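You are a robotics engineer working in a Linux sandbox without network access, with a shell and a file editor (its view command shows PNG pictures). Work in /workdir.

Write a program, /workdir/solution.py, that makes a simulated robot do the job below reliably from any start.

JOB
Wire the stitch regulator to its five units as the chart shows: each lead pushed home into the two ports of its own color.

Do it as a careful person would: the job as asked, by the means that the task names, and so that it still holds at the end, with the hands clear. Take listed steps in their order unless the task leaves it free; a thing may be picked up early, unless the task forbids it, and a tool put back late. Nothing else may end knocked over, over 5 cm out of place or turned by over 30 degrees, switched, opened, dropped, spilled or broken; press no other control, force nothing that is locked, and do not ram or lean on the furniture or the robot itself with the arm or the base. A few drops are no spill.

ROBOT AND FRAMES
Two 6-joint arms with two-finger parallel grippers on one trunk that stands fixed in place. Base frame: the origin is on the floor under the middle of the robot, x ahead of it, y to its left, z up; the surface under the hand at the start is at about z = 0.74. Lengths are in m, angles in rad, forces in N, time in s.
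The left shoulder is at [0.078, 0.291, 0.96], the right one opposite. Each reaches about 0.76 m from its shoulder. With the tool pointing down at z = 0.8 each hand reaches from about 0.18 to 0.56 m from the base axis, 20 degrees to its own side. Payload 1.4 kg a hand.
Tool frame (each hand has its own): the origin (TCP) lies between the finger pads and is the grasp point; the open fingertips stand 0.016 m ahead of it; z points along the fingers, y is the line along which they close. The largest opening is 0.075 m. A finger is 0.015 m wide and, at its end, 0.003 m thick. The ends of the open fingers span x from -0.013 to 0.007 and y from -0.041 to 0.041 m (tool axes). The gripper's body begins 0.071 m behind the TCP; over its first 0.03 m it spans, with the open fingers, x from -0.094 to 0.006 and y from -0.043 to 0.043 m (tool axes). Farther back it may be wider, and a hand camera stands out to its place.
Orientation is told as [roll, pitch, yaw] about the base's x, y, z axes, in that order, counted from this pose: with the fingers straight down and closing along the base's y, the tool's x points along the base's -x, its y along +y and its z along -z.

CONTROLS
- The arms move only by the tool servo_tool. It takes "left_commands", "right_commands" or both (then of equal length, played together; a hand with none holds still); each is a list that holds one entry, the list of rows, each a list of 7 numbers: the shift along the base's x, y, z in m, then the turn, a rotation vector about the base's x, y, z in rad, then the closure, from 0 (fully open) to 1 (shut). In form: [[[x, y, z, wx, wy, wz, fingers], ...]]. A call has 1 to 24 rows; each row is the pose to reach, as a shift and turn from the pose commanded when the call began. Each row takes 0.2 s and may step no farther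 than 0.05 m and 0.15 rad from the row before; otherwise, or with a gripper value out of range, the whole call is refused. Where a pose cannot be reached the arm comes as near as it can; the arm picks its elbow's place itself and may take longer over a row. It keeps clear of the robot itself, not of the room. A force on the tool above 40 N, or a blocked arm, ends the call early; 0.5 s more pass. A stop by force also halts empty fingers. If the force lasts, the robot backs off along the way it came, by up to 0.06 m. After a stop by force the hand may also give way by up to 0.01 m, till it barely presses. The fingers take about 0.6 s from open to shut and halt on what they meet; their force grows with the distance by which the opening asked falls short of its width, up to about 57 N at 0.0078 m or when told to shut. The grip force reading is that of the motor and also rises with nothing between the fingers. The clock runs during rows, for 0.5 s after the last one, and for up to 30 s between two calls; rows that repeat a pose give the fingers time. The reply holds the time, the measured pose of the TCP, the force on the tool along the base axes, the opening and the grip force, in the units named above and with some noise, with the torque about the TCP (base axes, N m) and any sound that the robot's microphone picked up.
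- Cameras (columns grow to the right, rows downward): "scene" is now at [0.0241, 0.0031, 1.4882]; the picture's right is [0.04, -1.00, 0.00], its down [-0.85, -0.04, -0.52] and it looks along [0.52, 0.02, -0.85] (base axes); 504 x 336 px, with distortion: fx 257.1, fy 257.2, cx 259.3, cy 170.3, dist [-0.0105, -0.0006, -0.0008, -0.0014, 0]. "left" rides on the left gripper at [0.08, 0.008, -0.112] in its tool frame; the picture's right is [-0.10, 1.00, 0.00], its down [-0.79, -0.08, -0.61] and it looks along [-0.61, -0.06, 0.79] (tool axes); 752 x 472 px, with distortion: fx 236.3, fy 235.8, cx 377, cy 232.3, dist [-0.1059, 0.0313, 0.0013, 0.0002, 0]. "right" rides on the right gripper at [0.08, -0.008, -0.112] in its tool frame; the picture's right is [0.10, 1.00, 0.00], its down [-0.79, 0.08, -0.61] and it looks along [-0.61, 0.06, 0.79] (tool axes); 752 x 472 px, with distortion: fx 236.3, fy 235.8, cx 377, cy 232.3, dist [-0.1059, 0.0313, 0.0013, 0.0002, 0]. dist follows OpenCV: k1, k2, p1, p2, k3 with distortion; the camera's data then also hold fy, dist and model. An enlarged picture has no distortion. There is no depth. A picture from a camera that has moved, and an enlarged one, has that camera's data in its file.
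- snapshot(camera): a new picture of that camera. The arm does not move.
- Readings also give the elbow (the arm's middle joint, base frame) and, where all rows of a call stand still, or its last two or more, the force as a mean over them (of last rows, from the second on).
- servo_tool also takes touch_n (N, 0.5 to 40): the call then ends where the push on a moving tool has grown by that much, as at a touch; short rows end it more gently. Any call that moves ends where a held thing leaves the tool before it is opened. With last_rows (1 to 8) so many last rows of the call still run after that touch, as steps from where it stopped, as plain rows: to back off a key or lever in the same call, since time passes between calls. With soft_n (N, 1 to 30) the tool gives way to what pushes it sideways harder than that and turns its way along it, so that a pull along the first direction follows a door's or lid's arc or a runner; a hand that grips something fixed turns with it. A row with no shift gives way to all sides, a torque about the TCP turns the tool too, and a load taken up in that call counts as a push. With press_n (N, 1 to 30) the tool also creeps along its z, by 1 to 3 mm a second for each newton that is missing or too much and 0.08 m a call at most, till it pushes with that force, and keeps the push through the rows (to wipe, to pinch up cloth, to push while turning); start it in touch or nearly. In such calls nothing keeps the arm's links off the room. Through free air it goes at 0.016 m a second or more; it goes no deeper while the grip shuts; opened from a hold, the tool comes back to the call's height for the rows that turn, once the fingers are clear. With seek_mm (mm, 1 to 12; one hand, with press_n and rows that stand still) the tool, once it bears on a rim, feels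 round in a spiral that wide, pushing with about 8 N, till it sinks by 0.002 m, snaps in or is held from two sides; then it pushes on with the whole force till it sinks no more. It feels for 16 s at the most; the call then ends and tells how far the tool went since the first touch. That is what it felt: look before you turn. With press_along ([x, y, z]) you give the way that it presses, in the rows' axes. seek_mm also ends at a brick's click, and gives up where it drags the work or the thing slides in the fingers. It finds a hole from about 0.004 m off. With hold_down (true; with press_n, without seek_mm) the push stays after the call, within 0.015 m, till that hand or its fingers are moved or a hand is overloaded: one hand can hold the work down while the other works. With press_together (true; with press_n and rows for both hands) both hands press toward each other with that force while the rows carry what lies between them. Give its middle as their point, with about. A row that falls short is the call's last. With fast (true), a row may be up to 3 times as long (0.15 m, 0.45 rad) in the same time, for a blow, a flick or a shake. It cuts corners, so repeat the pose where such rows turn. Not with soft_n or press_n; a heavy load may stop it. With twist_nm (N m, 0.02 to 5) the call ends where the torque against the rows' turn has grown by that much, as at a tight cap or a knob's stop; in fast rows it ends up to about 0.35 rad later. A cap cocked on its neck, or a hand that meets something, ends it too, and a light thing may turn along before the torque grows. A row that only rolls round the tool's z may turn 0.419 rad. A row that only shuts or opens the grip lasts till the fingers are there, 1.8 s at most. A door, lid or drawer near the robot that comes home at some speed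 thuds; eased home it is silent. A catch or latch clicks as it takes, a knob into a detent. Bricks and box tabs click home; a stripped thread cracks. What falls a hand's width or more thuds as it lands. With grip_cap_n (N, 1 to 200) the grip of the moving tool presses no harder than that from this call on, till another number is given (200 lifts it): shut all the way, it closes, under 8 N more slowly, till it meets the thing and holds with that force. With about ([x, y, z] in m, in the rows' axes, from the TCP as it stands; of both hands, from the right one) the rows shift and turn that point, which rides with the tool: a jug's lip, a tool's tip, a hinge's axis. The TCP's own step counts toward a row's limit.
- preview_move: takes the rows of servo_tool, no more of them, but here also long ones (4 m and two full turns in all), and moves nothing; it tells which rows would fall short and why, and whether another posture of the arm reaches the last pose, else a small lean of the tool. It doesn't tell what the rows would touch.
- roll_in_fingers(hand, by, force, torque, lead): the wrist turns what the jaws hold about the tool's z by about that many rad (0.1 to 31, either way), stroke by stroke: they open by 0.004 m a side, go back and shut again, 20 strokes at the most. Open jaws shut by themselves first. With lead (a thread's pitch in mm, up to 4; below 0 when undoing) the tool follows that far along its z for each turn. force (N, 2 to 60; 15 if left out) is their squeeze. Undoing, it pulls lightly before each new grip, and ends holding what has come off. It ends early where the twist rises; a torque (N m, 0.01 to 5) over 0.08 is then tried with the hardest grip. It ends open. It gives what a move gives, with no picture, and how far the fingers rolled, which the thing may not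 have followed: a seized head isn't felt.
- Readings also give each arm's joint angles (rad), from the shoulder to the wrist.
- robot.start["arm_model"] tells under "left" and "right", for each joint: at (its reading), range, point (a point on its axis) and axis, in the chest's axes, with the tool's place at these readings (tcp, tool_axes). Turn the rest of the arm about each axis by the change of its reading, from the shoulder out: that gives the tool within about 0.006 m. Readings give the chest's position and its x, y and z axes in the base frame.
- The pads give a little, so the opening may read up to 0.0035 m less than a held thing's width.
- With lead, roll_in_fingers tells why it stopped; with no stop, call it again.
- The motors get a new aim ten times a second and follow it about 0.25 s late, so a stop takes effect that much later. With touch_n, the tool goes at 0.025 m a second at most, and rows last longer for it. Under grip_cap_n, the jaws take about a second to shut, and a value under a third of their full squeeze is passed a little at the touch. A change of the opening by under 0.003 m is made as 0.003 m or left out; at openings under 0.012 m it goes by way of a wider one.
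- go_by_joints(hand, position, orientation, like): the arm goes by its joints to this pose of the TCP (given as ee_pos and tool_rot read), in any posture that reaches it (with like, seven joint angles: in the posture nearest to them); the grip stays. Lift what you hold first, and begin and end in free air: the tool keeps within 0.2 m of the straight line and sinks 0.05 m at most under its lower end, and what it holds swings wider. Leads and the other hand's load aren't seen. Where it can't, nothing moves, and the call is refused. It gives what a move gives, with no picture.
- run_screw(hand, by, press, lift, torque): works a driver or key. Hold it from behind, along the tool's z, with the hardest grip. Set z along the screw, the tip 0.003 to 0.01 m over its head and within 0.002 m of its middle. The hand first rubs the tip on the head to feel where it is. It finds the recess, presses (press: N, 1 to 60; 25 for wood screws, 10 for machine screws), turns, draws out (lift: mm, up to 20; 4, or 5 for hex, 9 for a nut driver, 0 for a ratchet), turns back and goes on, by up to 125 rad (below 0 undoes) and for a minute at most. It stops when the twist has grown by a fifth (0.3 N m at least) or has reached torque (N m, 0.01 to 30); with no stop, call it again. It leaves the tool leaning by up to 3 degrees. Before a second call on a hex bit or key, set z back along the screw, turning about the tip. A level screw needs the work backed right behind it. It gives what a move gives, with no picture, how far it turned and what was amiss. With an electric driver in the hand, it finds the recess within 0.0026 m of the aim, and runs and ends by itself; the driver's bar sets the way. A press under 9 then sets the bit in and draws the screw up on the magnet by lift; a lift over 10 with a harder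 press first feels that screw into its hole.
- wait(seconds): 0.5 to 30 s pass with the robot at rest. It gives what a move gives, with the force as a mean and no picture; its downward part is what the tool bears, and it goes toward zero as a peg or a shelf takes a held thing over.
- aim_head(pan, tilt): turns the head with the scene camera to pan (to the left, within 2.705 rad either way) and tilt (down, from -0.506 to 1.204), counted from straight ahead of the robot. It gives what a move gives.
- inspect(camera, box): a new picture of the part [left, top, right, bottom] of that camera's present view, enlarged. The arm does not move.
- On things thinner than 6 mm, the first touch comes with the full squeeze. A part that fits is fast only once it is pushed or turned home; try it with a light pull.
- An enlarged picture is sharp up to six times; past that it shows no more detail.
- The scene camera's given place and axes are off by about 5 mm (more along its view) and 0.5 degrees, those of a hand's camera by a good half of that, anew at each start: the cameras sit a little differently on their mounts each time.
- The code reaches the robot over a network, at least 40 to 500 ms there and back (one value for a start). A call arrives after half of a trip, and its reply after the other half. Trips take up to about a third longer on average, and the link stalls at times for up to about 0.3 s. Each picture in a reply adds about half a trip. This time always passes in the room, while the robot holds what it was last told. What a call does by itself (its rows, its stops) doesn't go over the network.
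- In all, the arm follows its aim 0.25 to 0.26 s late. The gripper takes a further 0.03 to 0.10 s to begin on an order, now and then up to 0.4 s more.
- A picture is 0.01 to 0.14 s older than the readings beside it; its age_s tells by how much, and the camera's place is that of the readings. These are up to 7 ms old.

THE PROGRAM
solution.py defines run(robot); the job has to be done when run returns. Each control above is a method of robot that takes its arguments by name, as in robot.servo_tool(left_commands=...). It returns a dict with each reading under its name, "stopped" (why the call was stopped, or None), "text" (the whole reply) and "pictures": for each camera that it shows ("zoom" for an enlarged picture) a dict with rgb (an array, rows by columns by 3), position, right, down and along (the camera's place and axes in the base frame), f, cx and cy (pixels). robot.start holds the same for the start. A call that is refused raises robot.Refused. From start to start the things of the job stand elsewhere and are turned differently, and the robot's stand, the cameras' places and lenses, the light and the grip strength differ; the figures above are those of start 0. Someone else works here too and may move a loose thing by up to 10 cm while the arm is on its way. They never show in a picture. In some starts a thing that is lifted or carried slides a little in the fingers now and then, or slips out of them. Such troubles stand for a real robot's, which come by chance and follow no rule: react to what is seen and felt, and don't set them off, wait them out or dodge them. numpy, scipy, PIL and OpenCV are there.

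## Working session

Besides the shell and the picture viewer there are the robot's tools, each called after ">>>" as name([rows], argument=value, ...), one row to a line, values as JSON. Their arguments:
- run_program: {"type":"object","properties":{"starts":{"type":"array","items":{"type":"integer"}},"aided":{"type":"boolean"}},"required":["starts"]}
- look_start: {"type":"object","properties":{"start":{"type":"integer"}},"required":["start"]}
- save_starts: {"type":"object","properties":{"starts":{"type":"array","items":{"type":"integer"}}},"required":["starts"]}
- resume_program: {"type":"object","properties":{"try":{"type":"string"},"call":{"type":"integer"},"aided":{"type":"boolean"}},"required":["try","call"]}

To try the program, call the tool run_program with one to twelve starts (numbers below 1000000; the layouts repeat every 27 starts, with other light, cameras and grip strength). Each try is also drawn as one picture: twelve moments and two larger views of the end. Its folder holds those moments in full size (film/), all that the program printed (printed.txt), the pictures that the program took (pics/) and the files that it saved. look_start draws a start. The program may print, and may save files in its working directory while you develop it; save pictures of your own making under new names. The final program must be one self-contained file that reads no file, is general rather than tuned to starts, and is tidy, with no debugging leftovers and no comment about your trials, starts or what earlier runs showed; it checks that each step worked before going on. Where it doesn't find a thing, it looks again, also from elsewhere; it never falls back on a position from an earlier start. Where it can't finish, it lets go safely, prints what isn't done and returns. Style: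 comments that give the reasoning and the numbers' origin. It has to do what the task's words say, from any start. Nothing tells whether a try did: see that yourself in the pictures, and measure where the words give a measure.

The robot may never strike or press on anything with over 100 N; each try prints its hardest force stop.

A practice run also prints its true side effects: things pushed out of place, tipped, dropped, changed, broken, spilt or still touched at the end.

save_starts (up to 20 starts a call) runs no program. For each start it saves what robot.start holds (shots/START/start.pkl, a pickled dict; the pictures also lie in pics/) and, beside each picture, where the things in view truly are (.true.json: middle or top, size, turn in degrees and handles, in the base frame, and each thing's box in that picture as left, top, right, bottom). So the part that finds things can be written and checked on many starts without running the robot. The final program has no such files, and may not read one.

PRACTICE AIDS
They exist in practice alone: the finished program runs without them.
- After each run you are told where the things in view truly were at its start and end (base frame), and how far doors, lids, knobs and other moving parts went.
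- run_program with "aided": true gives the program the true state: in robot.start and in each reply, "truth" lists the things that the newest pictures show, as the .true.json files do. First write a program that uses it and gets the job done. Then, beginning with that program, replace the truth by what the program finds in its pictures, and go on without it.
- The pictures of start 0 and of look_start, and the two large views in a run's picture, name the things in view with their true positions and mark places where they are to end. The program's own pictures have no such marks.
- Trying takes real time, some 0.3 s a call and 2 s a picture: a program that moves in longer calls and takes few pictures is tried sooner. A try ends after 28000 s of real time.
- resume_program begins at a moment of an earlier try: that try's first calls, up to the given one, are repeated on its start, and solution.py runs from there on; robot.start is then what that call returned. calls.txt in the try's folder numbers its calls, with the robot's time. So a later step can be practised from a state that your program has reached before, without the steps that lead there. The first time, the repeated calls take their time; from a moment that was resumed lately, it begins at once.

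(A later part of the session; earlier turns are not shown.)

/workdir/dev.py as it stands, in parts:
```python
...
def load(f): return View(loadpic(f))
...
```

```bash
cd /workdir && cat src/c_plug.py src/d_fingers.py
```

```text
# ---------------------------------------------------------------------------
# Plugs. A plug's frame: origin in the middle of its body, x toward its tip, z through its broad face.
# ---------------------------------------------------------------------------
BODY = np.array([0.015, 0.009, 0.0075])     # half sizes of the body, the same for all plugs
ROUNDING = 0.003                            # radius of the body's edges
BOOT = 0.010                                # length of the cone that leads the cable out
# The metal tip: length, half width, half height. Black and red are round.
TIPS = {"black": (0.010, 0.0028, 0.0028), "yellow": (0.013, 0.0058, 0.004), "green": (0.013, 0.0058, 0.004),
        "blue": (0.009, 0.006, 0.0023), "red": (0.030, 0.0032, 0.0032)}
CORNERS = np.array(list(itertools.product((-1, 1), repeat=3)), float)


def tip_corners(colour):
    length, width, height = TIPS[colour]
    return CORNERS * [length / 2, width, height] + X * (BODY[0] + length / 2)


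def boot_corners(length=BOOT):
    width = np.where(CORNERS[:, :1] > 0, 0.004, 0.0022)
    return CORNERS * (X * length / 2 + width * (Y + Z)) - X * (BODY[0] + length / 2)


def covered(uv, outline, margin=0.0):
    hull = cv2.convexHull(np.float32(outline))
    return np.array([cv2.pointPolygonTest(hull, (float(u), float(v)), True) > -margin for u, v in uv], bool)


def body_outline(eye):
    """Points of the body's outline seen from eye, with the outward direction and the edge's direction."""
    core = BODY - ROUNDING
    points, outs, alongs = [], [], []
    for axis in range(3):
        i, k = (axis + 1) % 3, (axis + 2) % 3
        for a, b in itertools.product((-1, 1), repeat=2):
            corner = np.zeros(3)
            corner[i], corner[k] = a * core[i], b * core[k]
            along = np.eye(3)[axis]
            out = unit(np.cross(along, corner - eye))
            out *= np.sign(out[i] * a + out[k] * b)
            if min(out[i] * a, out[k] * b) < -0.02:
                continue                                # this edge does not lie on the outline
            for t in np.linspace(-core[axis], core[axis], int(core[axis] / 0.0006) + 1):
                points.append(corner + t * along + ROUNDING * out)
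                outs.append(out)
                alongs.append(along)
    return np.array(points), np.array(outs), np.array(alongs)


def plug_edges(view, plug, colour, reach):
    """Points of the body's outline (plug frame), the pixels found for them and the normals there."""
    eye = plug.inv()(view.pose.p)
    points, outs, alongs = body_outline(eye)
    uv = view.project(plug(points))
    pixel = view.f[0] / np.linalg.norm(eye)
    free = ~covered(uv, view.project(plug(boot_corners(BOOT + 0.004))), 0.001 * pixel)
    if eye[0] > 0:
        free &= ~covered(uv, view.project(plug(tip_corners(colour))), 0.0005 * pixel)
    points, outs, alongs = points[free], outs[free], alongs[free]
    offsets = np.arange(-reach, reach + 1e-9, 0.0001)
    lines = points[:, None] + offsets[:, None] * outs[:, None]
    # Each profile is the mean of three side by side, against the grain of the picture.
    uv = np.stack([view.project(plug(lines + s * alongs[:, None])) for s in (-0.0004, 0, 0.0004)])
    rgb = np.log(np.stack([sample(view.rgb[..., c].astype("f4"), uv).mean(0) for c in range(3)], -1) + 15)
    slope = gaussian_filter1d(rgb, 1.5, axis=1, order=1)
    if colour == "black":
        has = None
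        strength = np.abs(slope.mean(2))
        least = 0.012
    else:
        has = sample(view.map(colour), uv).mean(0)
        fall = np.maximum(-gaussian_filter1d(has, 2.5, axis=1, order=1), 0)
        strength = np.sqrt(np.linalg.norm(slope, axis=2) * fall)
        least = 0.025
    found, height = strongest(strength * np.exp(-0.5 * (offsets / reach) ** 2), offsets)
    edge = view.project(plug(points + found[:, None] * outs))
    tangent = view.project(plug(points + found[:, None] * outs + 1e-3 * alongs)) - edge
    good = view.inside(uv[1]).all(1) & (height > least)
    return points[good], edge[good], unit(tangent[:, ::-1] * [1, -1] + 1e-9)[good], len(points)


def fit_plug(view, plug, colour, deviations, bands=(0.003, 0.002, 0.001, 0.0007)):
    """Refines a plug's pose on its outline. deviations: how far the pose may be off, along and about
    the plug's axes. Returns the pose, the share of the outline that fits, and the pose's covariance."""
    def moved(x):
        return plug @ Pose(x[:3], turn(x[3:]))

    prior = information_of(deviations)
    pixel = view.f[0] / np.linalg.norm(plug.p - view.pose.p)
    change = np.zeros(6)
    for band in bands:
        points, edge, normal, count = plug_edges(view, moved(change), colour, band)
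        if len(points) < 10:
            return plug, 0.0, np.linalg.inv(prior)
        change, H, error = solve(lambda x: ((view.project(moved(x)(points)) - edge) * normal).sum(1),
                                 max(0.6, 0.2 * band * pixel), prior, change, 4)
    fit_plug.last = (points, edge, normal, error)
    return moved(change), (np.abs(error) < max(0.7, 0.0003 * pixel)).sum() / count, np.linalg.inv(H + prior)


def from_above(view, colour, xs, ys, z):
    """The picture laid onto a level plane: how much each spot has the lead's colour, and where it is in view."""
    grid = np.stack([*np.meshgrid(xs, ys), np.full((len(ys), len(xs)), z)], -1)
    if colour != "black":
        return view.warp(view.map(colour), grid)
    # Black is what has no colour and is much darker than the table round it.
    light, seen = view.warp(view.rgb.max(2).astype("f4"), grid)
    light[~seen] = np.median(light[seen]) if seen.any() else 1
    size = int(0.04 / (xs[1] - xs[0])) | 1
    ground = cv2.morphologyEx(cv2.blur(light, (3, 3)), cv2.MORPH_CLOSE, np.ones((size, size)))
    coloured, _ = view.warp(sum(view.map(other) for other in COLOURS[1:]), grid)
    return np.clip((0.85 - light / (ground + 1)) / 0.3, 0, 1) * np.clip(1 - 3 * coloured, 0, 1), seen


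def find_plugs(view, colour, low, high, step=0.001):
    """Plugs of a colour that lie on the table between the corners low and high, as (score, pose), best first."""
    z = TABLE + BODY[2]
    margin = int(0.06 / step)
    xs, ys = [np.arange(a - margin * step, b + margin * step, step) for a, b in zip(low, high)]
    flat, _ = from_above(view, colour, xs, ys, z)
    disc = cv2.getStructuringElement(cv2.MORPH_ELLIPSE, (int(0.016 / step) | 1,) * 2).astype("f4")
    solid = cv2.GaussianBlur(cv2.filter2D(flat, -1, disc / disc.sum()), (0, 0), 0.004 / step)
    peaks = (solid == cv2.dilate(solid, disc.astype("u1"))) & (solid > 0.45)
    peaks = np.argwhere(peaks[margin:-margin, margin:-margin]) + margin
    half, play = int(0.042 / step), int(0.012 / step)
    found = []
    for k, i in sorted(peaks, key=lambda peak: -solid[tuple(peak)])[:10]:
        middle = np.array([xs[i], ys[k], z])
        window = flat[k - half - play:k + half + play + 1, i - half - play:i + half + play + 1]

        def shape(plug, points):
            rays = plug(points) - view.pose.p
            spots = view.pose.p + rays * ((z - view.pose.p[2]) / rays[:, 2:])
            hull = cv2.convexHull(np.int32(np.round(((spots - middle)[:, :2] / step + half) * 16)))
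            return cv2.fillConvexPoly(np.zeros((2 * half + 1,) * 2, "f4"), hull, 1, shift=4)

        best = (0, None)
        for heading in np.radians(np.arange(0, 360, 7.5)):
            plug = level(middle, heading)
            # The body has the colour and the ring round it has not. The boot and the cable's start,
            # against the same spot before the tip, tell back from front.
            body = shape(plug, CORNERS * (BODY - 0.001))
            tail = shape(plug, boot_corners(BOOT + 0.008) * [1, 0.8, 0.5]) * (1 - body)
            nose = shape(plug, boot_corners(BOOT + 0.008) * [-1, 0.8, 0.5]) * (1 - body)
            ring = shape(plug, CORNERS * (BODY + [0.004, 0.004, 0])) * (1 - shape(plug, CORNERS * BODY)) * (1 - tail)
            pattern = sum(weight * part / max(part.sum(), 1)
                          for weight, part in ((0.75, body), (-0.75, ring), (0.25, tail), (-0.25, nose)))
            _, score, _, spot = cv2.minMaxLoc(cv2.matchTemplate(window, pattern.astype("f4"), cv2.TM_CCORR))
            if score > best[0]:
                best = (score, plug.shifted(np.r_[np.array(spot) - play, 0] * step))
        if best[0] > 0.3:
            found.append(best)
    found.sort(key=lambda item: -item[0])
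    return [item for n, item in enumerate(found)
            if all(np.linalg.norm(item[1].p - other.p) > 0.016 for _, other in found[:n])]


# ---------------------------------------------------------------------------
# The hand's own fingers tell where its camera really sits.
# ---------------------------------------------------------------------------
OPENING = 0.075
FINGERTIP = np.array([0.0053, 0.0015, 0.0148])  # tool frame, of a shut finger: the corner that is nearest the camera


def finger_outline(side):
    """The open fingers' ends as their camera sees them: points and outward directions, tool frame.
    side is +1 for the left hand, whose camera sits toward the tool's +y, and -1 for the right."""
    points, outs = [], []
    for sign in (1, -1):
        pad = 6.0 if sign == side else 7.2      # more of the far finger's pad is in view
        lines = [((5.5, -26), (1.2, -2)), ((0.4, -0.1), (-0.4, -0.1)), ((-2.2, -2.3), (-pad, -17.4))]   # mm
        for a, b in np.array(lines):
            t = np.linspace(0, 1, max(5, int(np.linalg.norm(b - a))))[:, None]
            flat, (dy, dz) = 0.001 * (a + t * (b - a)), unit(b - a)
            points.append((FINGERTIP + Y * OPENING / 2 + np.c_[0 * t, flat]) * [1, sign, 1])
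            outs.append(np.tile([0, dz * sign, -dy], (len(t), 1)))
    return np.vstack(points), np.vstack(outs)


def fit_fingers(view, tool, side):
    """The true pose of the tool, given one that may be some mm off, and the share of the outline that fits."""
    points, outs = finger_outline(side)
    light = np.log(cv2.GaussianBlur(view.rgb.max(2).astype("f4"), (0, 0), 0.7) + 15)

    def contrast(shifts):
        inner, outer = [sample(light, view.project(tool(shifts[:, None] + points + s * outs))) for s in (-0.001, 0.001)]
        return np.clip(outer - inner, 0, 0.5).mean(1)

    span = np.arange(-0.010, 0.0101, 0.0007)
    eye = unit(tool.inv()(view.pose.p))
    shifts = np.array([a * Y + b * unit(np.cross(Y, eye)) + c * eye for a in span for b in span for c in (-0.004, 0, 0.004)])
    change = np.r_[shifts[contrast(shifts).argmax()], 0, 0, 0]

    def moved(x):
        return tool @ Pose(x[:3], turn(x[3:]))

    for band in (0.0015, 0.001, 0.0007):
        offsets = np.arange(-band, band + 1e-9, 0.0001)
        uv = view.project(moved(change)(points[:, None] + offsets[:, None] * outs[:, None]))
        found, rise = strongest(gaussian_filter1d(sample(light, uv), 1.5, axis=1, order=1), offsets)
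        spot = points + found[:, None] * outs
        edge = view.project(moved(change)(spot))
        normal = unit((view.project(moved(change)(spot + 1e-3 * np.cross(outs, X))) - edge)[:, ::-1] * [1, -1])
        good = rise > 0.02
        change, _, error = solve(lambda x: ((view.project(moved(x)(points)) - edge) * normal).sum(1)[good], 0.6,
                                 information_of([0.004] * 3, [0.001] * 3), change, 4)
    return moved(change), (np.abs(error) < 1.0).sum() / len(points)
```

```bash
cd /workdir && cat src/e_hand.py dev.py exp/base.py mont.py
```

```text
# ---------------------------------------------------------------------------
# An arm with its hand and camera
# ---------------------------------------------------------------------------
JOINTS = [0, 1, 3, 4, 5, 6]                 # the readings' third joint is a dummy
# A moving joint trails its command by this much (rad), its friction over its stiffness.
FRICTION = np.array([0.0045, 0.013, 0.010, 0.0095, 0.0095, 0.008])


class Stopped(Exception):
    """A move ended early."""


class Hand:
    """All poses that go in and out are true ones, in the frame of the table and the row of ports. The
    difference to the readings (joint offsets, sag, the stand) is learnt from each picture of the row."""

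    def __init__(self, robot, name, model):
        self.robot, self.name, self.side = robot, name, 1 if name == "left" else -1
        chest = np.array(robot.start["chest position"])
        self.home_q = np.array(model["at"])[JOINTS]
        self.limits = np.array(model["range"])[JOINTS]
        self.points = np.array(model["point"])[JOINTS] + chest
        self.axes = unit(np.array(model["axis"])[JOINTS])
        u, _, v = np.linalg.svd(np.array(model["tool_axes"]).T)
        self.home = Pose(model["tcp"] + chest, u @ v)
        self.told_mount = Pose([0.08, 0.0078 * self.side, -0.1116],
                               turn([-0.4962, -0.5471, 1.6016] if self.side > 0 else [-0.5327, -0.4841, 1.4156]))
        self.mount = self.told_mount
        # Errors: 6 joint offsets, the give of 4 joints under the arm's weight (rad per N m), the stand's shift.
        self.errors = np.r_[np.zeros(6), 0.001, 0.005, 0.005, 0.005, np.zeros(3)]
        self.doubt = np.diag(np.r_[0.02, 0.015, 0.02, 0.03, 0.03, 0.04, 0.001, 0.003, 0.01, 0.015, 0.006, 0.006, 0.003] ** 2)
        self.opening = OPENING
        self.update(robot.start)
        self.command = self.reading
        self.sounds = []

    # --- kinematics ---
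    def chain(self, q):
        """The tool's pose at joint angles q, and each joint's point and axis."""
        R, shift, points, axes = np.eye(3), np.zeros(3), [], []
        for point, axis, angle in zip(self.points, self.axes, q - self.home_q):
            points.append(R @ point + shift)
            axes.append(R @ axis)
            R = R @ turn(axis * angle)
            shift = points[-1] - R @ point
        return Pose(shift, R) @ self.home, np.array(points), np.array(axes)

    def jacobian(self, q, at=None):
        tool, points, axes = self.chain(q)
        return np.vstack([np.cross(axes, (tool.p if at is None else at) - points).T, axes.T])

    def invert(self, tool, q):
        """Joint angles near q for a pose in the arm's own frame (limits aside), and how far they miss it."""
        scale = np.array([1, 1, 1, 0.2, 0.2, 0.2])
        for _ in range(30):
            now, points, axes = self.chain(q)
            miss = (tool - now) * scale
            if np.linalg.norm(miss) < 2e-5:
                break
            J = np.vstack([np.cross(axes, now.p - points).T, 0.2 * axes.T])
            step = J.T @ np.linalg.solve(J @ J.T + 1e-5 * np.eye(6), miss)
            q = q + step * min(1, 0.5 / np.abs(step).max())
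            q[2] = max(q[2], 0.2)               # keeps the elbow on its side of the stretched arm
        return q, np.linalg.norm(miss)

    def error_terms(self, q):
        """How each of the first ten errors shows in the joint angles at q. The masses are rough."""
        tool, points, axes = self.chain(q)
        masses = [(1.2, points[1:3].mean(0)), (1.0, points[2:4].mean(0)), (0.45, points[4]), (0.4, points[5]),
                  (0.8, tool([-0.035, 0, -0.11]))]
        loads = [sum(9.81 * m * np.cross(Z, at - points[j]) @ axes[j] for m, at in masses[max(j - 1, 0):])
                 for j in range(6)]
        return np.hstack([np.eye(6), np.diag(loads)[:, 1:5]])

    def true_at(self, q):
        return self.chain(q + self.error_terms(q) @ self.errors[:10])[0].shifted(self.errors[10:])

    def joints_for(self, tool, q=None):
        """The joint readings at which the tool truly has this pose, or None if it is out of reach."""
        if q is None:
            # Start from a middle posture that faces the spot, with the wrist rolled the short way.
            facing = np.arctan2(*(tool.p - self.points[0])[1::-1])
            roll = wrap(np.arctan2(-tool.R[0, 1], tool.R[1, 1]) - facing)
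            q = np.array([-self.side * facing, 0.6, 1.7, 0.4, 1.57, self.side * roll])
        q, miss = self.invert(tool.shifted(-self.errors[10:]), q)
        return q - self.error_terms(q) @ self.errors[:10] if miss < 1e-4 else None

    def room(self, q):
        """How far (rad) the posture is from the nearest joint limit or the stretched elbow."""
        return -1 if q is None else min((q - self.limits[:, 0]).min(), (self.limits[:, 1] - q).min(), q[2] - 0.45)

    # --- state ---
    def update(self, reply):
        self.reading = Pose(reply[self.name + "_ee_pos"],
                            Rotation.from_euler("xyz", reply[self.name + "_tool_rot"]).as_matrix() @ DOWN)
        self.q = self.invert(self.reading, np.array(reply[self.name + "_joint angles"])[JOINTS])[0]
        self.force = np.array(reply[self.name + "_contact_force"])
        self.width = reply[self.name + "_gripper_width"]

    @property
    def tool(self):
        return self.true_at(self.q)

    @property
    def lag(self):
        return self.invert(self.command, self.q)[0] - self.q

    def look(self, at=None, zoom=1):
        """A new picture, whole or enlarged round a point; its pose is the best guess of the true one."""
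        if zoom == 1:
            view = View(self.robot.snapshot(camera=self.name)["pictures"][self.name])
        else:
            self.lens.pose = self.tool @ self.mount
            view = enlarge(self.robot, self.name, self.lens, at, zoom)
        self.reading = view.told @ self.told_mount.inv()
        self.q = self.invert(self.reading, self.q)[0]
        view.pose = self.tool @ self.mount
        return view

    def sight_row(self, view, row):
        """Fits the row in a picture of this hand, sets the picture's pose and learns from it (a Kalman step).
        Returns the count of fitting points at each port, or None."""
        J = np.hstack([self.jacobian(self.q, view.pose.p) @ self.error_terms(self.q), np.eye(6)[:, :3]])
        unsteady = np.diag(np.r_[[0.0015] * 3, [0.005] * 3] ** 2)     # what the errors' model leaves over
        spread = J @ self.doubt @ J.T + unsteady
        unsure = np.trace(spread[3:, 3:]) > 0.02 ** 2
        fit = None if unsure else fit_row(view, row, spread)
        fit = fit or fit_row(view, row, 4 * spread, 0.045 if unsure else 0.02)
        if fit is None:
            return None
        change, information, fits = fit
        view.pose = view.pose + change
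        gain = self.doubt @ J.T @ np.linalg.inv(spread)
        self.errors = self.errors + gain @ change
        left = np.linalg.inv(np.linalg.inv(spread) + information)
        self.doubt = self.doubt - gain @ (spread - left) @ gain.T
        return fits

    # --- motion ---
    def send(self, aims, **options):
        """Plays aims (joint angles as commanded), one row each. Returns why it stopped, or None."""
        closure = float(np.clip(1 - self.opening / OPENING, 0, 1))
        poses, last = [], self.command
        for aim in aims:
            pose = self.chain(aim)[0]
            step = pose - last
            count = int(max(np.linalg.norm(step[:3]) / 0.048, np.linalg.norm(step[3:]) / 0.145)) + 1
            poses += [last + step * (n + 1) / count for n in range(count)]
            last = pose
        while poses:
            # Up to 20 rows a call, so that no row turns by half a circle from the call's start.
            rows = [[*map(float, pose - self.command), closure] for pose in poses[:20]]
            reply = self.robot.servo_tool(**{self.name + "_commands": [rows]}, **options)
            self.update(reply)
            self.reply = reply
            self.command, poses = poses[:20][-1], poses[20:]
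            if reply["stopped"] or "out of reach" in reply["text"]:
                self.command = self.reading
                return reply["stopped"] or "out of reach"
        return None

    def follow(self, path, **options):
        """Moves through joint readings. Each joint is led by its friction's lag, on the side it moves to."""
        lag, last, aims = np.clip(self.lag, -FRICTION, FRICTION), self.q, []
        for q in path:
            moves = np.abs(q - last) > 0.0006
            lag = np.where(moves, np.sign(q - last) * FRICTION, lag)
            last = np.where(moves, q, last)
            aims.append(q + lag)
        return self.send(aims, **options)

    def path(self, *goals, step=0.03, start=None):
        """Joint readings along straight lines through the goals, or None if part of it is out of reach."""
        path, q = [], self.q if start is None else start
        for goal in goals:
            now, end = self.true_at(q), self.joints_for(goal)
            if self.room(end) < -0.1:
                return None
            # The turn about the vertical goes the way that the wrist's roll allows, even if it is the long way.
            spin = self.side * ((end[5] - end[0]) - (q[5] - q[0]))
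            spin += wrap(np.arctan2(-goal.R[0, 1], goal.R[1, 1]) - np.arctan2(-now.R[0, 1], now.R[1, 1]) - spin)
            tilt = turn_of(turn(-Z * spin) @ goal.R @ now.R.T)
            count = int(max(np.linalg.norm(goal.p - now.p) / step, np.hypot(spin, np.linalg.norm(tilt)) / 0.125)) + 1
            for t in np.arange(1, count + 1) / count:
                q = self.joints_for(Pose(now.p + t * (goal.p - now.p), turn(Z * spin * t) @ turn(tilt * t) @ now.R), q)
                if q is None or (q < self.limits[:, 0] + 0.01).any() or (q > self.limits[:, 1] - 0.01).any():
                    return None
                path.append(q)
        return path

    def move(self, *goals, step=0.03, **options):
        path = self.path(*goals, step=step)
        if path is None:
            raise Stopped("out of reach")
        why = self.follow(path, **options)
        if why:
            raise Stopped(why)

    def grip(self, opening, **options):
        self.opening = opening
        return self.send([self.q + self.lag] * 2, **options)


def enlarge(robot, camera, lens, at, zoom):
    """An enlarged picture round a point; lens is a whole picture of that camera at its present pose."""
    size = np.array(lens.rgb.shape[1::-1])
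    half = size / (2 * zoom)
    middle = np.clip(lens.project(at), half, size - half)
    return View(robot.inspect(camera=camera, box=[int(v) for v in (*(middle - half), *(middle + half))])["pictures"]["zoom"])

import glob, json, pickle, os
for _f in sorted(glob.glob('/workdir/src/[a-y]_*.py')): exec(compile(open(_f).read(),_f,'exec'))
np.set_printoptions(precision=4,suppress=True,linewidth=200)
def loadpic(f):
    d=json.load(open(f[:-4]+'.json')); d['rgb']=cv2.imread(f)[:,:,::-1].copy(); return d
def load(f): return View(loadpic(f))
def piclog(run):
    L=pickle.load(open(f'runs/{run}/log.pkl','rb')); fs=[f for f in sorted(glob.glob(f'runs/{run}/pics/*.png'),key=lambda f:int(os.path.basename(f).split('_')[0])) if not os.path.basename(f).startswith('000')]
    return list(zip(fs,[l for l in L if l[1] in ('snapshot','inspect')]))
def draw_plug(v,plug,colour,im=None,k=1):
    im=v.rgb[:,:,::-1].copy() if im is None else im
    pts=body_outline(plug.inv()(v.pose.p))[0]
    for u in v.project(plug(pts)): cv2.circle(im,tuple(int(round(a)) for a in u),0,(255,0,255),-1)
    for C in (tip_corners(colour),boot_corners()):
        cv2.polylines(im,[np.int32(cv2.convexHull(np.float32(v.project(plug(C))))*16)],True,(255,255,0),1,cv2.LINE_AA,4)
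    return im
def crop(im,c,w,h=None,k=1):
    h=h or w; return cv2.resize(cv2.getRectSubPix(im,(w,h),(float(int(c[0]))+0.5,float(int(c[1]))+0.5)),None,fx=k,fy=k,interpolation=cv2.INTER_CUBIC)
from mont import mont
import numpy as np, pickle, json, cv2
from scipy.spatial.transform import Rotation as Rot
np.set_printoptions(precision=4,suppress=True,linewidth=200)
R0=np.diag([-1.,1.,-1.])
def rpy2R(r): return Rot.from_euler('xyz',r).as_matrix()@R0
def rv(v): return Rot.from_rotvec(v).as_matrix()
def logR(R): return Rot.from_matrix(R).as_rotvec()
def tool(yaw,pitch): return rv([0,0,np.radians(yaw)])@rv([0,-np.radians(pitch),0])@R0
J=[0,1,3,4,5,6]
class Arm:
    def __init__(s,m,chest=(0,0,0.96)):
        s.at=np.array(m['at'])[J]; s.rng=np.array(m['range'])[J]; s.pt=np.array(m['point'])[J]+chest
        s.ax=np.array(m['axis'])[J]; s.ax/=np.linalg.norm(s.ax,axis=1)[:,None]
        s.tcp=np.array(m['tcp'])+chest; u,_,v=np.linalg.svd(np.array(m['tool_axes']).T); s.R=u@v
    def fk(s,q,full=False):
        R=np.eye(3);t=np.zeros(3);P=[];A=[]
        for i in range(6):
            P.append(R@s.pt[i]+t);A.append(R@s.ax[i])
            Q=rv(s.ax[i]*(q[i]-s.at[i])); t=t+R@(s.pt[i]-Q@s.pt[i]); R=R@Q
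        p=R@s.tcp+t
        if full: return p,R@s.R,np.array(P),np.array(A)
        return p,R@s.R
    def ik(s,p,R,q=None,lim=True):
        q=np.array(s.at if q is None else q,float)
        for _ in range(60):
            pp,RR,P,A=s.fk(q,True)
            e=np.r_[p-pp,0.2*Rot.from_matrix(R@RR.T).as_rotvec()]
            if np.linalg.norm(e)<1e-5: break
            Jm=np.vstack([np.cross(A,pp-P).T,0.2*A.T])
            dq=Jm.T@np.linalg.solve(Jm@Jm.T+1e-5*np.eye(6),e)
            q=q+dq*min(1,0.4/np.abs(dq).max())
            if lim: q=np.clip(q,s.rng[:,0],s.rng[:,1])
        return q,np.linalg.norm(e)
LOG=[]
class Bot:
    def __init__(s,robot):
        s.r=robot; s.s=dict(robot.start); s.g={h:1-s.s[h+'_gripper_width']/0.075 for h in('left','right')}
        s.g={h:min(1,max(0,v)) for h,v in s.g.items()}; s.n=0
        s.A={h:Arm(robot.start['arm_model'][h]) for h in s.g} if 'arm_model' in robot.start else None
    def call(s,name,**k):
        r=getattr(s.r,name)(**k); s.n+=1
        s.s.update(r); s.last=r
        LOG.append((s.n,name,k,{a:b for a,b in r.items() if a!='pictures'},{h:(s.s[h+'_ee_pos'],s.s[h+'_tool_rot'],s.s[h+'_joint angles']) for h in('left','right')}))
        ex=[l for l in r['text'].split('\n') if not l.startswith(('left_','right_','chest','head','clock','left joints','right joints'))]
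        if name=='servo_tool' and (r['stopped'] or ex): print('  !',s.n,r['stopped'],ex)
        return r
    def pose(s,h): return np.array(s.s[h+'_ee_pos']),rpy2R(s.s[h+'_tool_rot'])
    def rel(s,h,d,w=(0,0,0),n=None,hold=0,**k):
        d=np.array(d,float);w=np.array(w,float)
        n=n or max(1,int(np.ceil(max(np.linalg.norm(d)/0.03,np.linalg.norm(w)/0.13))))
        rows=[list(d*(i+1)/n)+list(w*(i+1)/n)+[s.g[h]] for i in range(n)]
        rows+=[rows[-1]]*hold
        return s.call('servo_tool',**{h+'_commands':[rows]},**k)
    def to(s,h,p,R=None,it=1,**k):
        for _ in range(it):
            p0,Q=s.pose(h)
            s.rel(h,np.array(p)-p0,logR(R@Q.T) if R is not None else (0,0,0),**k)
    def q(s,h): return s.A[h].ik(*s.pose(h),np.array(s.s[h+'_joint angles'])[J],lim=False)[0]
    def jpath(s,h,qs,**k):
        p0,Q=s.pose(h); rows=[]
        for q in qs:
            p,R=s.A[h].fk(q); rows.append(list(p-p0)+list(logR(R@Q.T))+[s.g[h]])
        return s.call('servo_tool',**{h+'_commands':[rows]},**k)
    def jto(s,h,q1):
        while True:
            q0=s.q(h); (p0,Q0),(p1,Q1)=s.A[h].fk(q0),s.A[h].fk(q1)
            n=int(max(np.linalg.norm(p1-p0)/0.03,np.abs(q1-q0).sum()/0.14))+1
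            s.jpath(h,[q0+(q1-q0)*(i+1)/n for i in range(min(n,18))])
            if n<=18 or s.last['stopped']: return
    def grip(s,h,g,n=2,**k):
        s.g[h]=g; return s.rel(h,(0,0,0),n=n,**k)
    def show(s,h,tag=''):
        print(s.n,tag,'p',np.array(s.s[h+'_ee_pos']),'rpy',np.degrees(s.s[h+'_tool_rot']).round(1),'F',s.s[h+'_contact_force'],'w',s.s[h+'_gripper_width'],'q',s.s[h+'_joint angles'])
    def snap(s,c): return s.call('snapshot',camera=c)['pictures'][c]
    def zoom(s,c,u,v,k):
        W,H=(504,336) if c=='scene' else (752,472)
        u=np.clip(u,W/2/k,W-W/2/k);v=np.clip(v,H/2/k,H-H/2/k)
        return s.call('inspect',camera=c,box=[int(u-W/2/k),int(v-H/2/k),int(u+W/2/k),int(v+H/2/k)])['pictures']['zoom']
    def zoomat(s,h,P,k):
        p,R=s.pose(h); sg=1 if h=='left' else -1
        c=p+R@[0.08,0.008*sg,-0.112]; M=np.array([[-0.1*sg,1,0],[-0.79,-0.08*sg,-0.61],[-0.61,-0.06*sg,0.79]])@R.T
        x=M@(np.array(P)-c); x=x[:2]/x[2]; r2=x@x; x=x*(1-0.1059*r2+0.0313*r2*r2)
        return s.zoom(h,377+236*x[0],232+236*x[1],k)
    def plugs(s,name=''):
        return [t for t in s.s.get('truth',[]) if 'plug' in t['name'] and name in t['name']]
def run(robot):
    b=Bot(robot)
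    try: main(b)
    finally: pickle.dump(LOG,open('log.pkl','wb'))
import sys, cv2, numpy as np
def mont(files,out,cols=2,scale=1.0,label=True):
    ims=[]
    for f in files:
        im=cv2.imread(f) if isinstance(f,str) else f
        if scale!=1: im=cv2.resize(im,None,fx=scale,fy=scale,interpolation=cv2.INTER_CUBIC if scale>1 else cv2.INTER_AREA)
        if label and isinstance(f,str):
            im=im.copy(); cv2.putText(im,'/'.join(f.split('/')[1::2])[:-4],(3,12),cv2.FONT_HERSHEY_SIMPLEX,0.4,(255,0,255),1)
        ims.append(im)
    h=max(i.shape[0] for i in ims); w=max(i.shape[1] for i in ims)
    rows=(len(ims)+cols-1)//cols
    M=np.zeros((rows*h,cols*w,3),np.uint8)
    for k,i in enumerate(ims): M[k//cols*h:k//cols*h+i.shape[0],k%cols*w:k%cols*w+i.shape[1]]=i
    cv2.imwrite(out,M)
if __name__=='__main__':
    mont(sys.argv[4:],sys.argv[1],int(sys.argv[2]),float(sys.argv[3]))
```

View /workdir/start0/pics/000_scene.png

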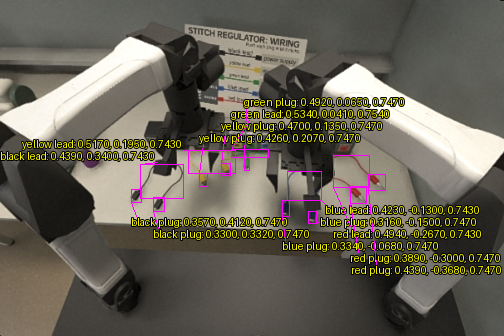

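```bash
cd /workdir && ls runs runs/*/ | head -80; ls runs/004*/pics | head -30; cat an8.py; python3 -c "
import pickle
d=pickle.load(open('shots/0/start.pkl','rb'))
print(d.keys()); print(d['arm_model']); print(d['text'][:1500])"
```

```text
runs:
002_start1
003_start0
004_start1
004_start2
004_start3
004_start4
004_start5
004_start6
005_start0
006_start0
006_start4

runs/002_start1/:
pics

runs/003_start0/:
calls.txt
film
film.png
pics
printed.txt
solution.py

runs/004_start1/:
calls.txt
film
film.png
pics
printed.txt
solution.py

runs/004_start2/:
calls.txt
film
film.png
pics
printed.txt
solution.py

runs/004_start3/:
calls.txt
film
film.png
pics
printed.txt
solution.py

runs/004_start4/:
calls.txt
film
film.png
pics
printed.txt
solution.py

runs/004_start5/:
calls.txt
film
film.png
pics
printed.txt
solution.py

runs/004_start6/:
calls.txt
film
film.png
pics
printed.txt
solution.py

runs/005_start0/:
calls.txt
film
film.png
log.pkl
pics
printed.txt
solution.py
runs/004_start1/pics:
000_left.json
000_left.png
000_right.json
000_right.png
000_scene.json
000_scene.png
003_scene.json
003_scene.png
004_zoom.json
004_zoom.png
005_zoom.json
005_zoom.png

runs/004_start2/pics:
000_left.json
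000_left.png
000_right.json
000_right.png
000_scene.json
000_scene.png
003_scene.json
003_scene.png
004_zoom.json
004_zoom.png
005_zoom.json
005_zoom.png

runs/004_start3/pics:
000_left.json
from dev import *
import time
ims=[]
for s in range(1,7):
    v=load(f'runs/004_start{s}/pics/003_scene.png')
    tr=[t for c in ('scene','left','right') for t in json.load(open(f'shots/{s}/pics/000_{c}.true.json'))['things'] if 'plug' in t['name']]
    t0=time.time()
    for col in COLOURS:
        F=find_plugs(v,col,(0.2,-0.45),(0.52,0.52),0.00125); out=[]
        for sc,g in F[:4]:
            t=min((t for t in tr if col in t['name']),key=lambda t:np.linalg.norm(g.p-t['centre']))
            out.append(f"{sc:.2f} {((g.p-t['centre'])[:2]*1e3).round()} {np.degrees(wrap(g.heading()-np.radians(t['yaw']+90))):.0f}")
        print(s,col,' | '.join(out))
    print(time.time()-t0)
dict_keys(['stopped', 'text', 'clock', 'left_ee_pos', 'left_tool_rot', 'left_contact_force', 'left_torque', 'left_gripper_width', 'left_grasp_force', 'left_joint angles', 'left_elbow', 'right_ee_pos', 'right_tool_rot', 'right_contact_force', 'right_torque', 'right_gripper_width', 'right_grasp_force', 'right_joint angles', 'right_elbow', 'chest position', 'chest axes', 'head pan, tilt', 'pictures', 'arm_model'])
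{'left': {'at': [0.4934, 0.20647, 0.0, 1.41424, 1.50063, 1.5776, 0.49131], 'range': [[-2.58309, 3.01942], [-1.53589, 2.05949], [0.0, 0.0], [0.03491, 3.05433], [-1.53589, 1.53589], [0.03491, 3.10669], [-2.05949, 2.05949]], 'point': [[0.06, 0.3, -0.0409], [0.0776, 0.2905, 0.0], [0.0776, 0.2905, 0.0], [0.1253, 0.2649, 0.2584], [0.3434, 0.1475, 0.3061], [0.3795, 0.1281, 0.2329], [0.3455, 0.1467, 0.1968]], 'axis': [[0.0, 0.0, -1.0], [0.4737, 0.8807, 0.0], [0.0, 0.0, 0.0], [0.4737, 0.8807, 0.0], [0.4737, 0.8807, 0.0], [0.8805, -0.4736, 0.0203], [-0.021, 0.0037, 0.9998]], 'slides': [False, False, False, False, False, False, False], 'tcp': [0.3042, 0.1463, 0.0649], 'tool_axes': [[-0.9998, 0.002, -0.0211], [0.0021, 1.0, -0.0036], [0.021, -0.0037, -0.9998]]}, 'right': {'at': [0.75485, 0.27733, 0.0, 1.35752, 1.49819, 1.58109, 0.74805], 'range': [[-2.58309, 3.01942], [-1.53589, 2.05949], [0.0, 0.0], [0.03491, 3.05433], [-1.53589, 1.53589], [0.03491, 3.10669], [-2.05949, 2.05949]], 'point': [[0.06, -0.3, -0.0409], [0.0745, -0.2863, 0.0], [0.0745, -0.2863, 0.0], [0.1272, -0.2367, 0.2539], [0.3081, -0.0666, 0.2981], [0.3373, -0.0391, 0.2244], [0.309, -0.0662, 0.1888]], 'axis': [[0.0, 0.0, 1.0], [-0.6852, 0.7283, 0.0], [0.0, 0.0, 0.0], [-0.6852, 0.7283, 0.0], [-0.6852, 0.7283, 0.0], [-0.7283, -0.6852, -0.0086], [0.0133, -0.0016, -0.9999]], 'slides': [False, False, False, False, False, False, False], 'tcp': [0.2668, -0.0667, 0.0572], 'tool_axes': [[-0.9999, -0.0067, -0.0132], [-0.0067, 1.0, -0.0016], [0.0133, -0.0016, -0.9999]]}}
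clock: 0.0
left_ee_pos: [0.3041, 0.1462, 1.0249]
left_tool_rot: [-0.004, -0.021, -0.002]
left_contact_force: [0.5, -0.5, 0.8]
left_torque: [-0.01, -0.01, 0.0]
left_gripper_width: 0.075
left_grasp_force: 0.2
left_joint angles: [0.494, 0.206, 0.0, 1.414, 1.501, 1.578, 0.492]
left_elbow: [0.125, 0.2648, 1.218]
right_ee_pos: [0.2668, -0.0667, 1.0171]
right_tool_rot: [-0.002, -0.014, 0.007]
right_contact_force: [0.8, -0.5, 0.0]
right_torque: [0.02, -0.03, 0.03]
right_gripper_width: 0.075
right_grasp_force: 0.1
right_joint angles: [0.756, 0.278, 0.0, 1.358, 1.497, 1.581, 0.749]
right_elbow: [0.127, -0.2371, 1.2139]
chest position: [0.0001, -0.0002, 0.9599]
chest axes: [[1.0, 0.0, 0.0], [0.0, 1.0, 0.0], [0.0, 0.0, 1.0]]
head pan, tilt: [0.044, 1.023]
```

```bash
cd /workdir && python3 mont.py pics/m.png 2 1.5 runs/004_start1/pics/004_zoom.png runs/004_start1/pics/005_zoom.png runs/004_start2/pics/003_scene.png runs/004_start3/pics/003_scene.png; ls runs/005_start0/pics | grep png | tr '\n' ' '; cat runs/004_start1/solution.py | tail -15
```

```text
000_left.png 000_right.png 000_scene.png 006_left.png 007_zoom.png 010_left.png 011_zoom.png 015_left.png 016_zoom.png 022_left.png 023_zoom.png 029_left.png 030_zoom.png 037_left.png 038_zoom.png 044_right.png 045_zoom.png 050_right.png 051_zoom.png 055_right.png 056_zoom.png 059_right.png 060_zoom.png 063_scene.png import numpy as np, json, pickle
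def run(robot):
    s=robot.start
    L=np.array(s['left_ee_pos']);R=np.array(s['right_ee_pos'])
    dl=np.array([0.22,0.45,0.97])-L; dr=np.array([0.22,-0.45,0.97])-R
    n=12
    r=robot.servo_tool(left_commands=[[list(dl*(i+1)/n)+[0,0,0,0] for i in range(n)]],right_commands=[[list(dr*(i+1)/n)+[0,0,0,0] for i in range(n)]])
    r=robot.aim_head(pan=0,tilt=0.95)
    r=robot.snapshot(camera='scene')
    for box in ([110,100,260,240],[250,100,400,240]):
        r=robot.inspect(camera='scene',box=box)
```

View /workdir/pics/m.png

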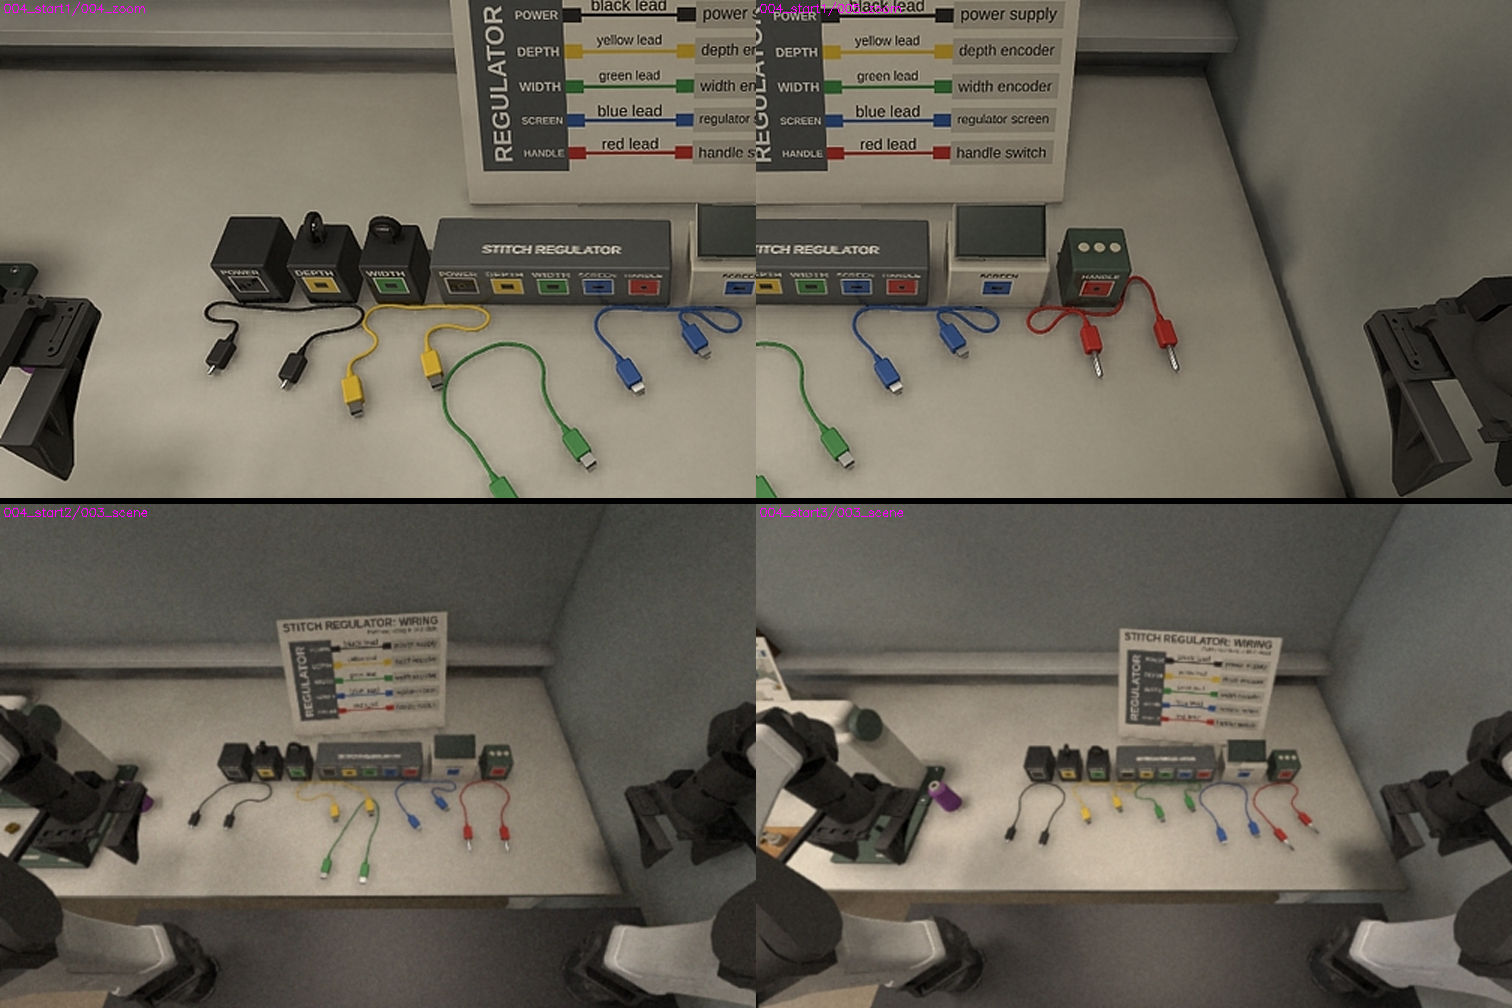

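```bash
cd /workdir && ls runs/005_start0/film; python3 mont.py pics/m.png 2 1 runs/005_start0/pics/015_left.png runs/005_start0/pics/016_zoom.png runs/005_start0/pics/037_left.png runs/005_start0/pics/063_scene.png; cat exp/e1.py
```

```text
00_0s.png
01_6s.png
02_11s.png
03_18s.png
04_24s.png
05_29s.png
06_42s.png
07_48s.png
08_54s.png
09_59s.png
10_61s.png
11_61s.png
def main(b):
    b.to('right',[0.24,-0.30,0.98],tool(0,0))
    h='left'
    b.to(h,[0.42,0.25,0.90],tool(0,30))
    for y in (0.27,0.17,0.05):
        b.to(h,[0.47,y,0.81],tool(0,30),it=2); b.show(h)
        b.snap(h); b.zoomat(h,[0.55,y,0.775],3)
    b.to(h,[0.36,0.3,0.88],tool(0,0))
    for P in ([0.33,0.332],[0.426,0.207],[0.334,-0.068]):
        b.to(h,P+[0.86],tool(0,0))
        b.to(h,P+[0.79],tool(0,0),it=2); b.show(h)
        b.snap(h); b.zoomat(h,P+[0.747],4)
        b.to(h,P+[0.86],tool(0,0))
    b.to(h,[0.26,0.30,0.98],tool(0,0))
    h='right'
    P=[0.389,-0.3]
    b.to(h,P+[0.79],tool(0,0),it=2); b.show(h)
    b.snap(h); b.zoomat(h,P+[0.747],4)
    b.to(h,[0.42,-0.25,0.90],tool(0,30))
    for y in (-0.23,-0.14,-0.04):
        b.to(h,[0.47,y,0.81],tool(0,30),it=2); b.show(h)
        b.snap(h); b.zoomat(h,[0.55,y,0.775],3)
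    b.call('aim_head',pan=0,tilt=0.95); b.snap('scene')
```

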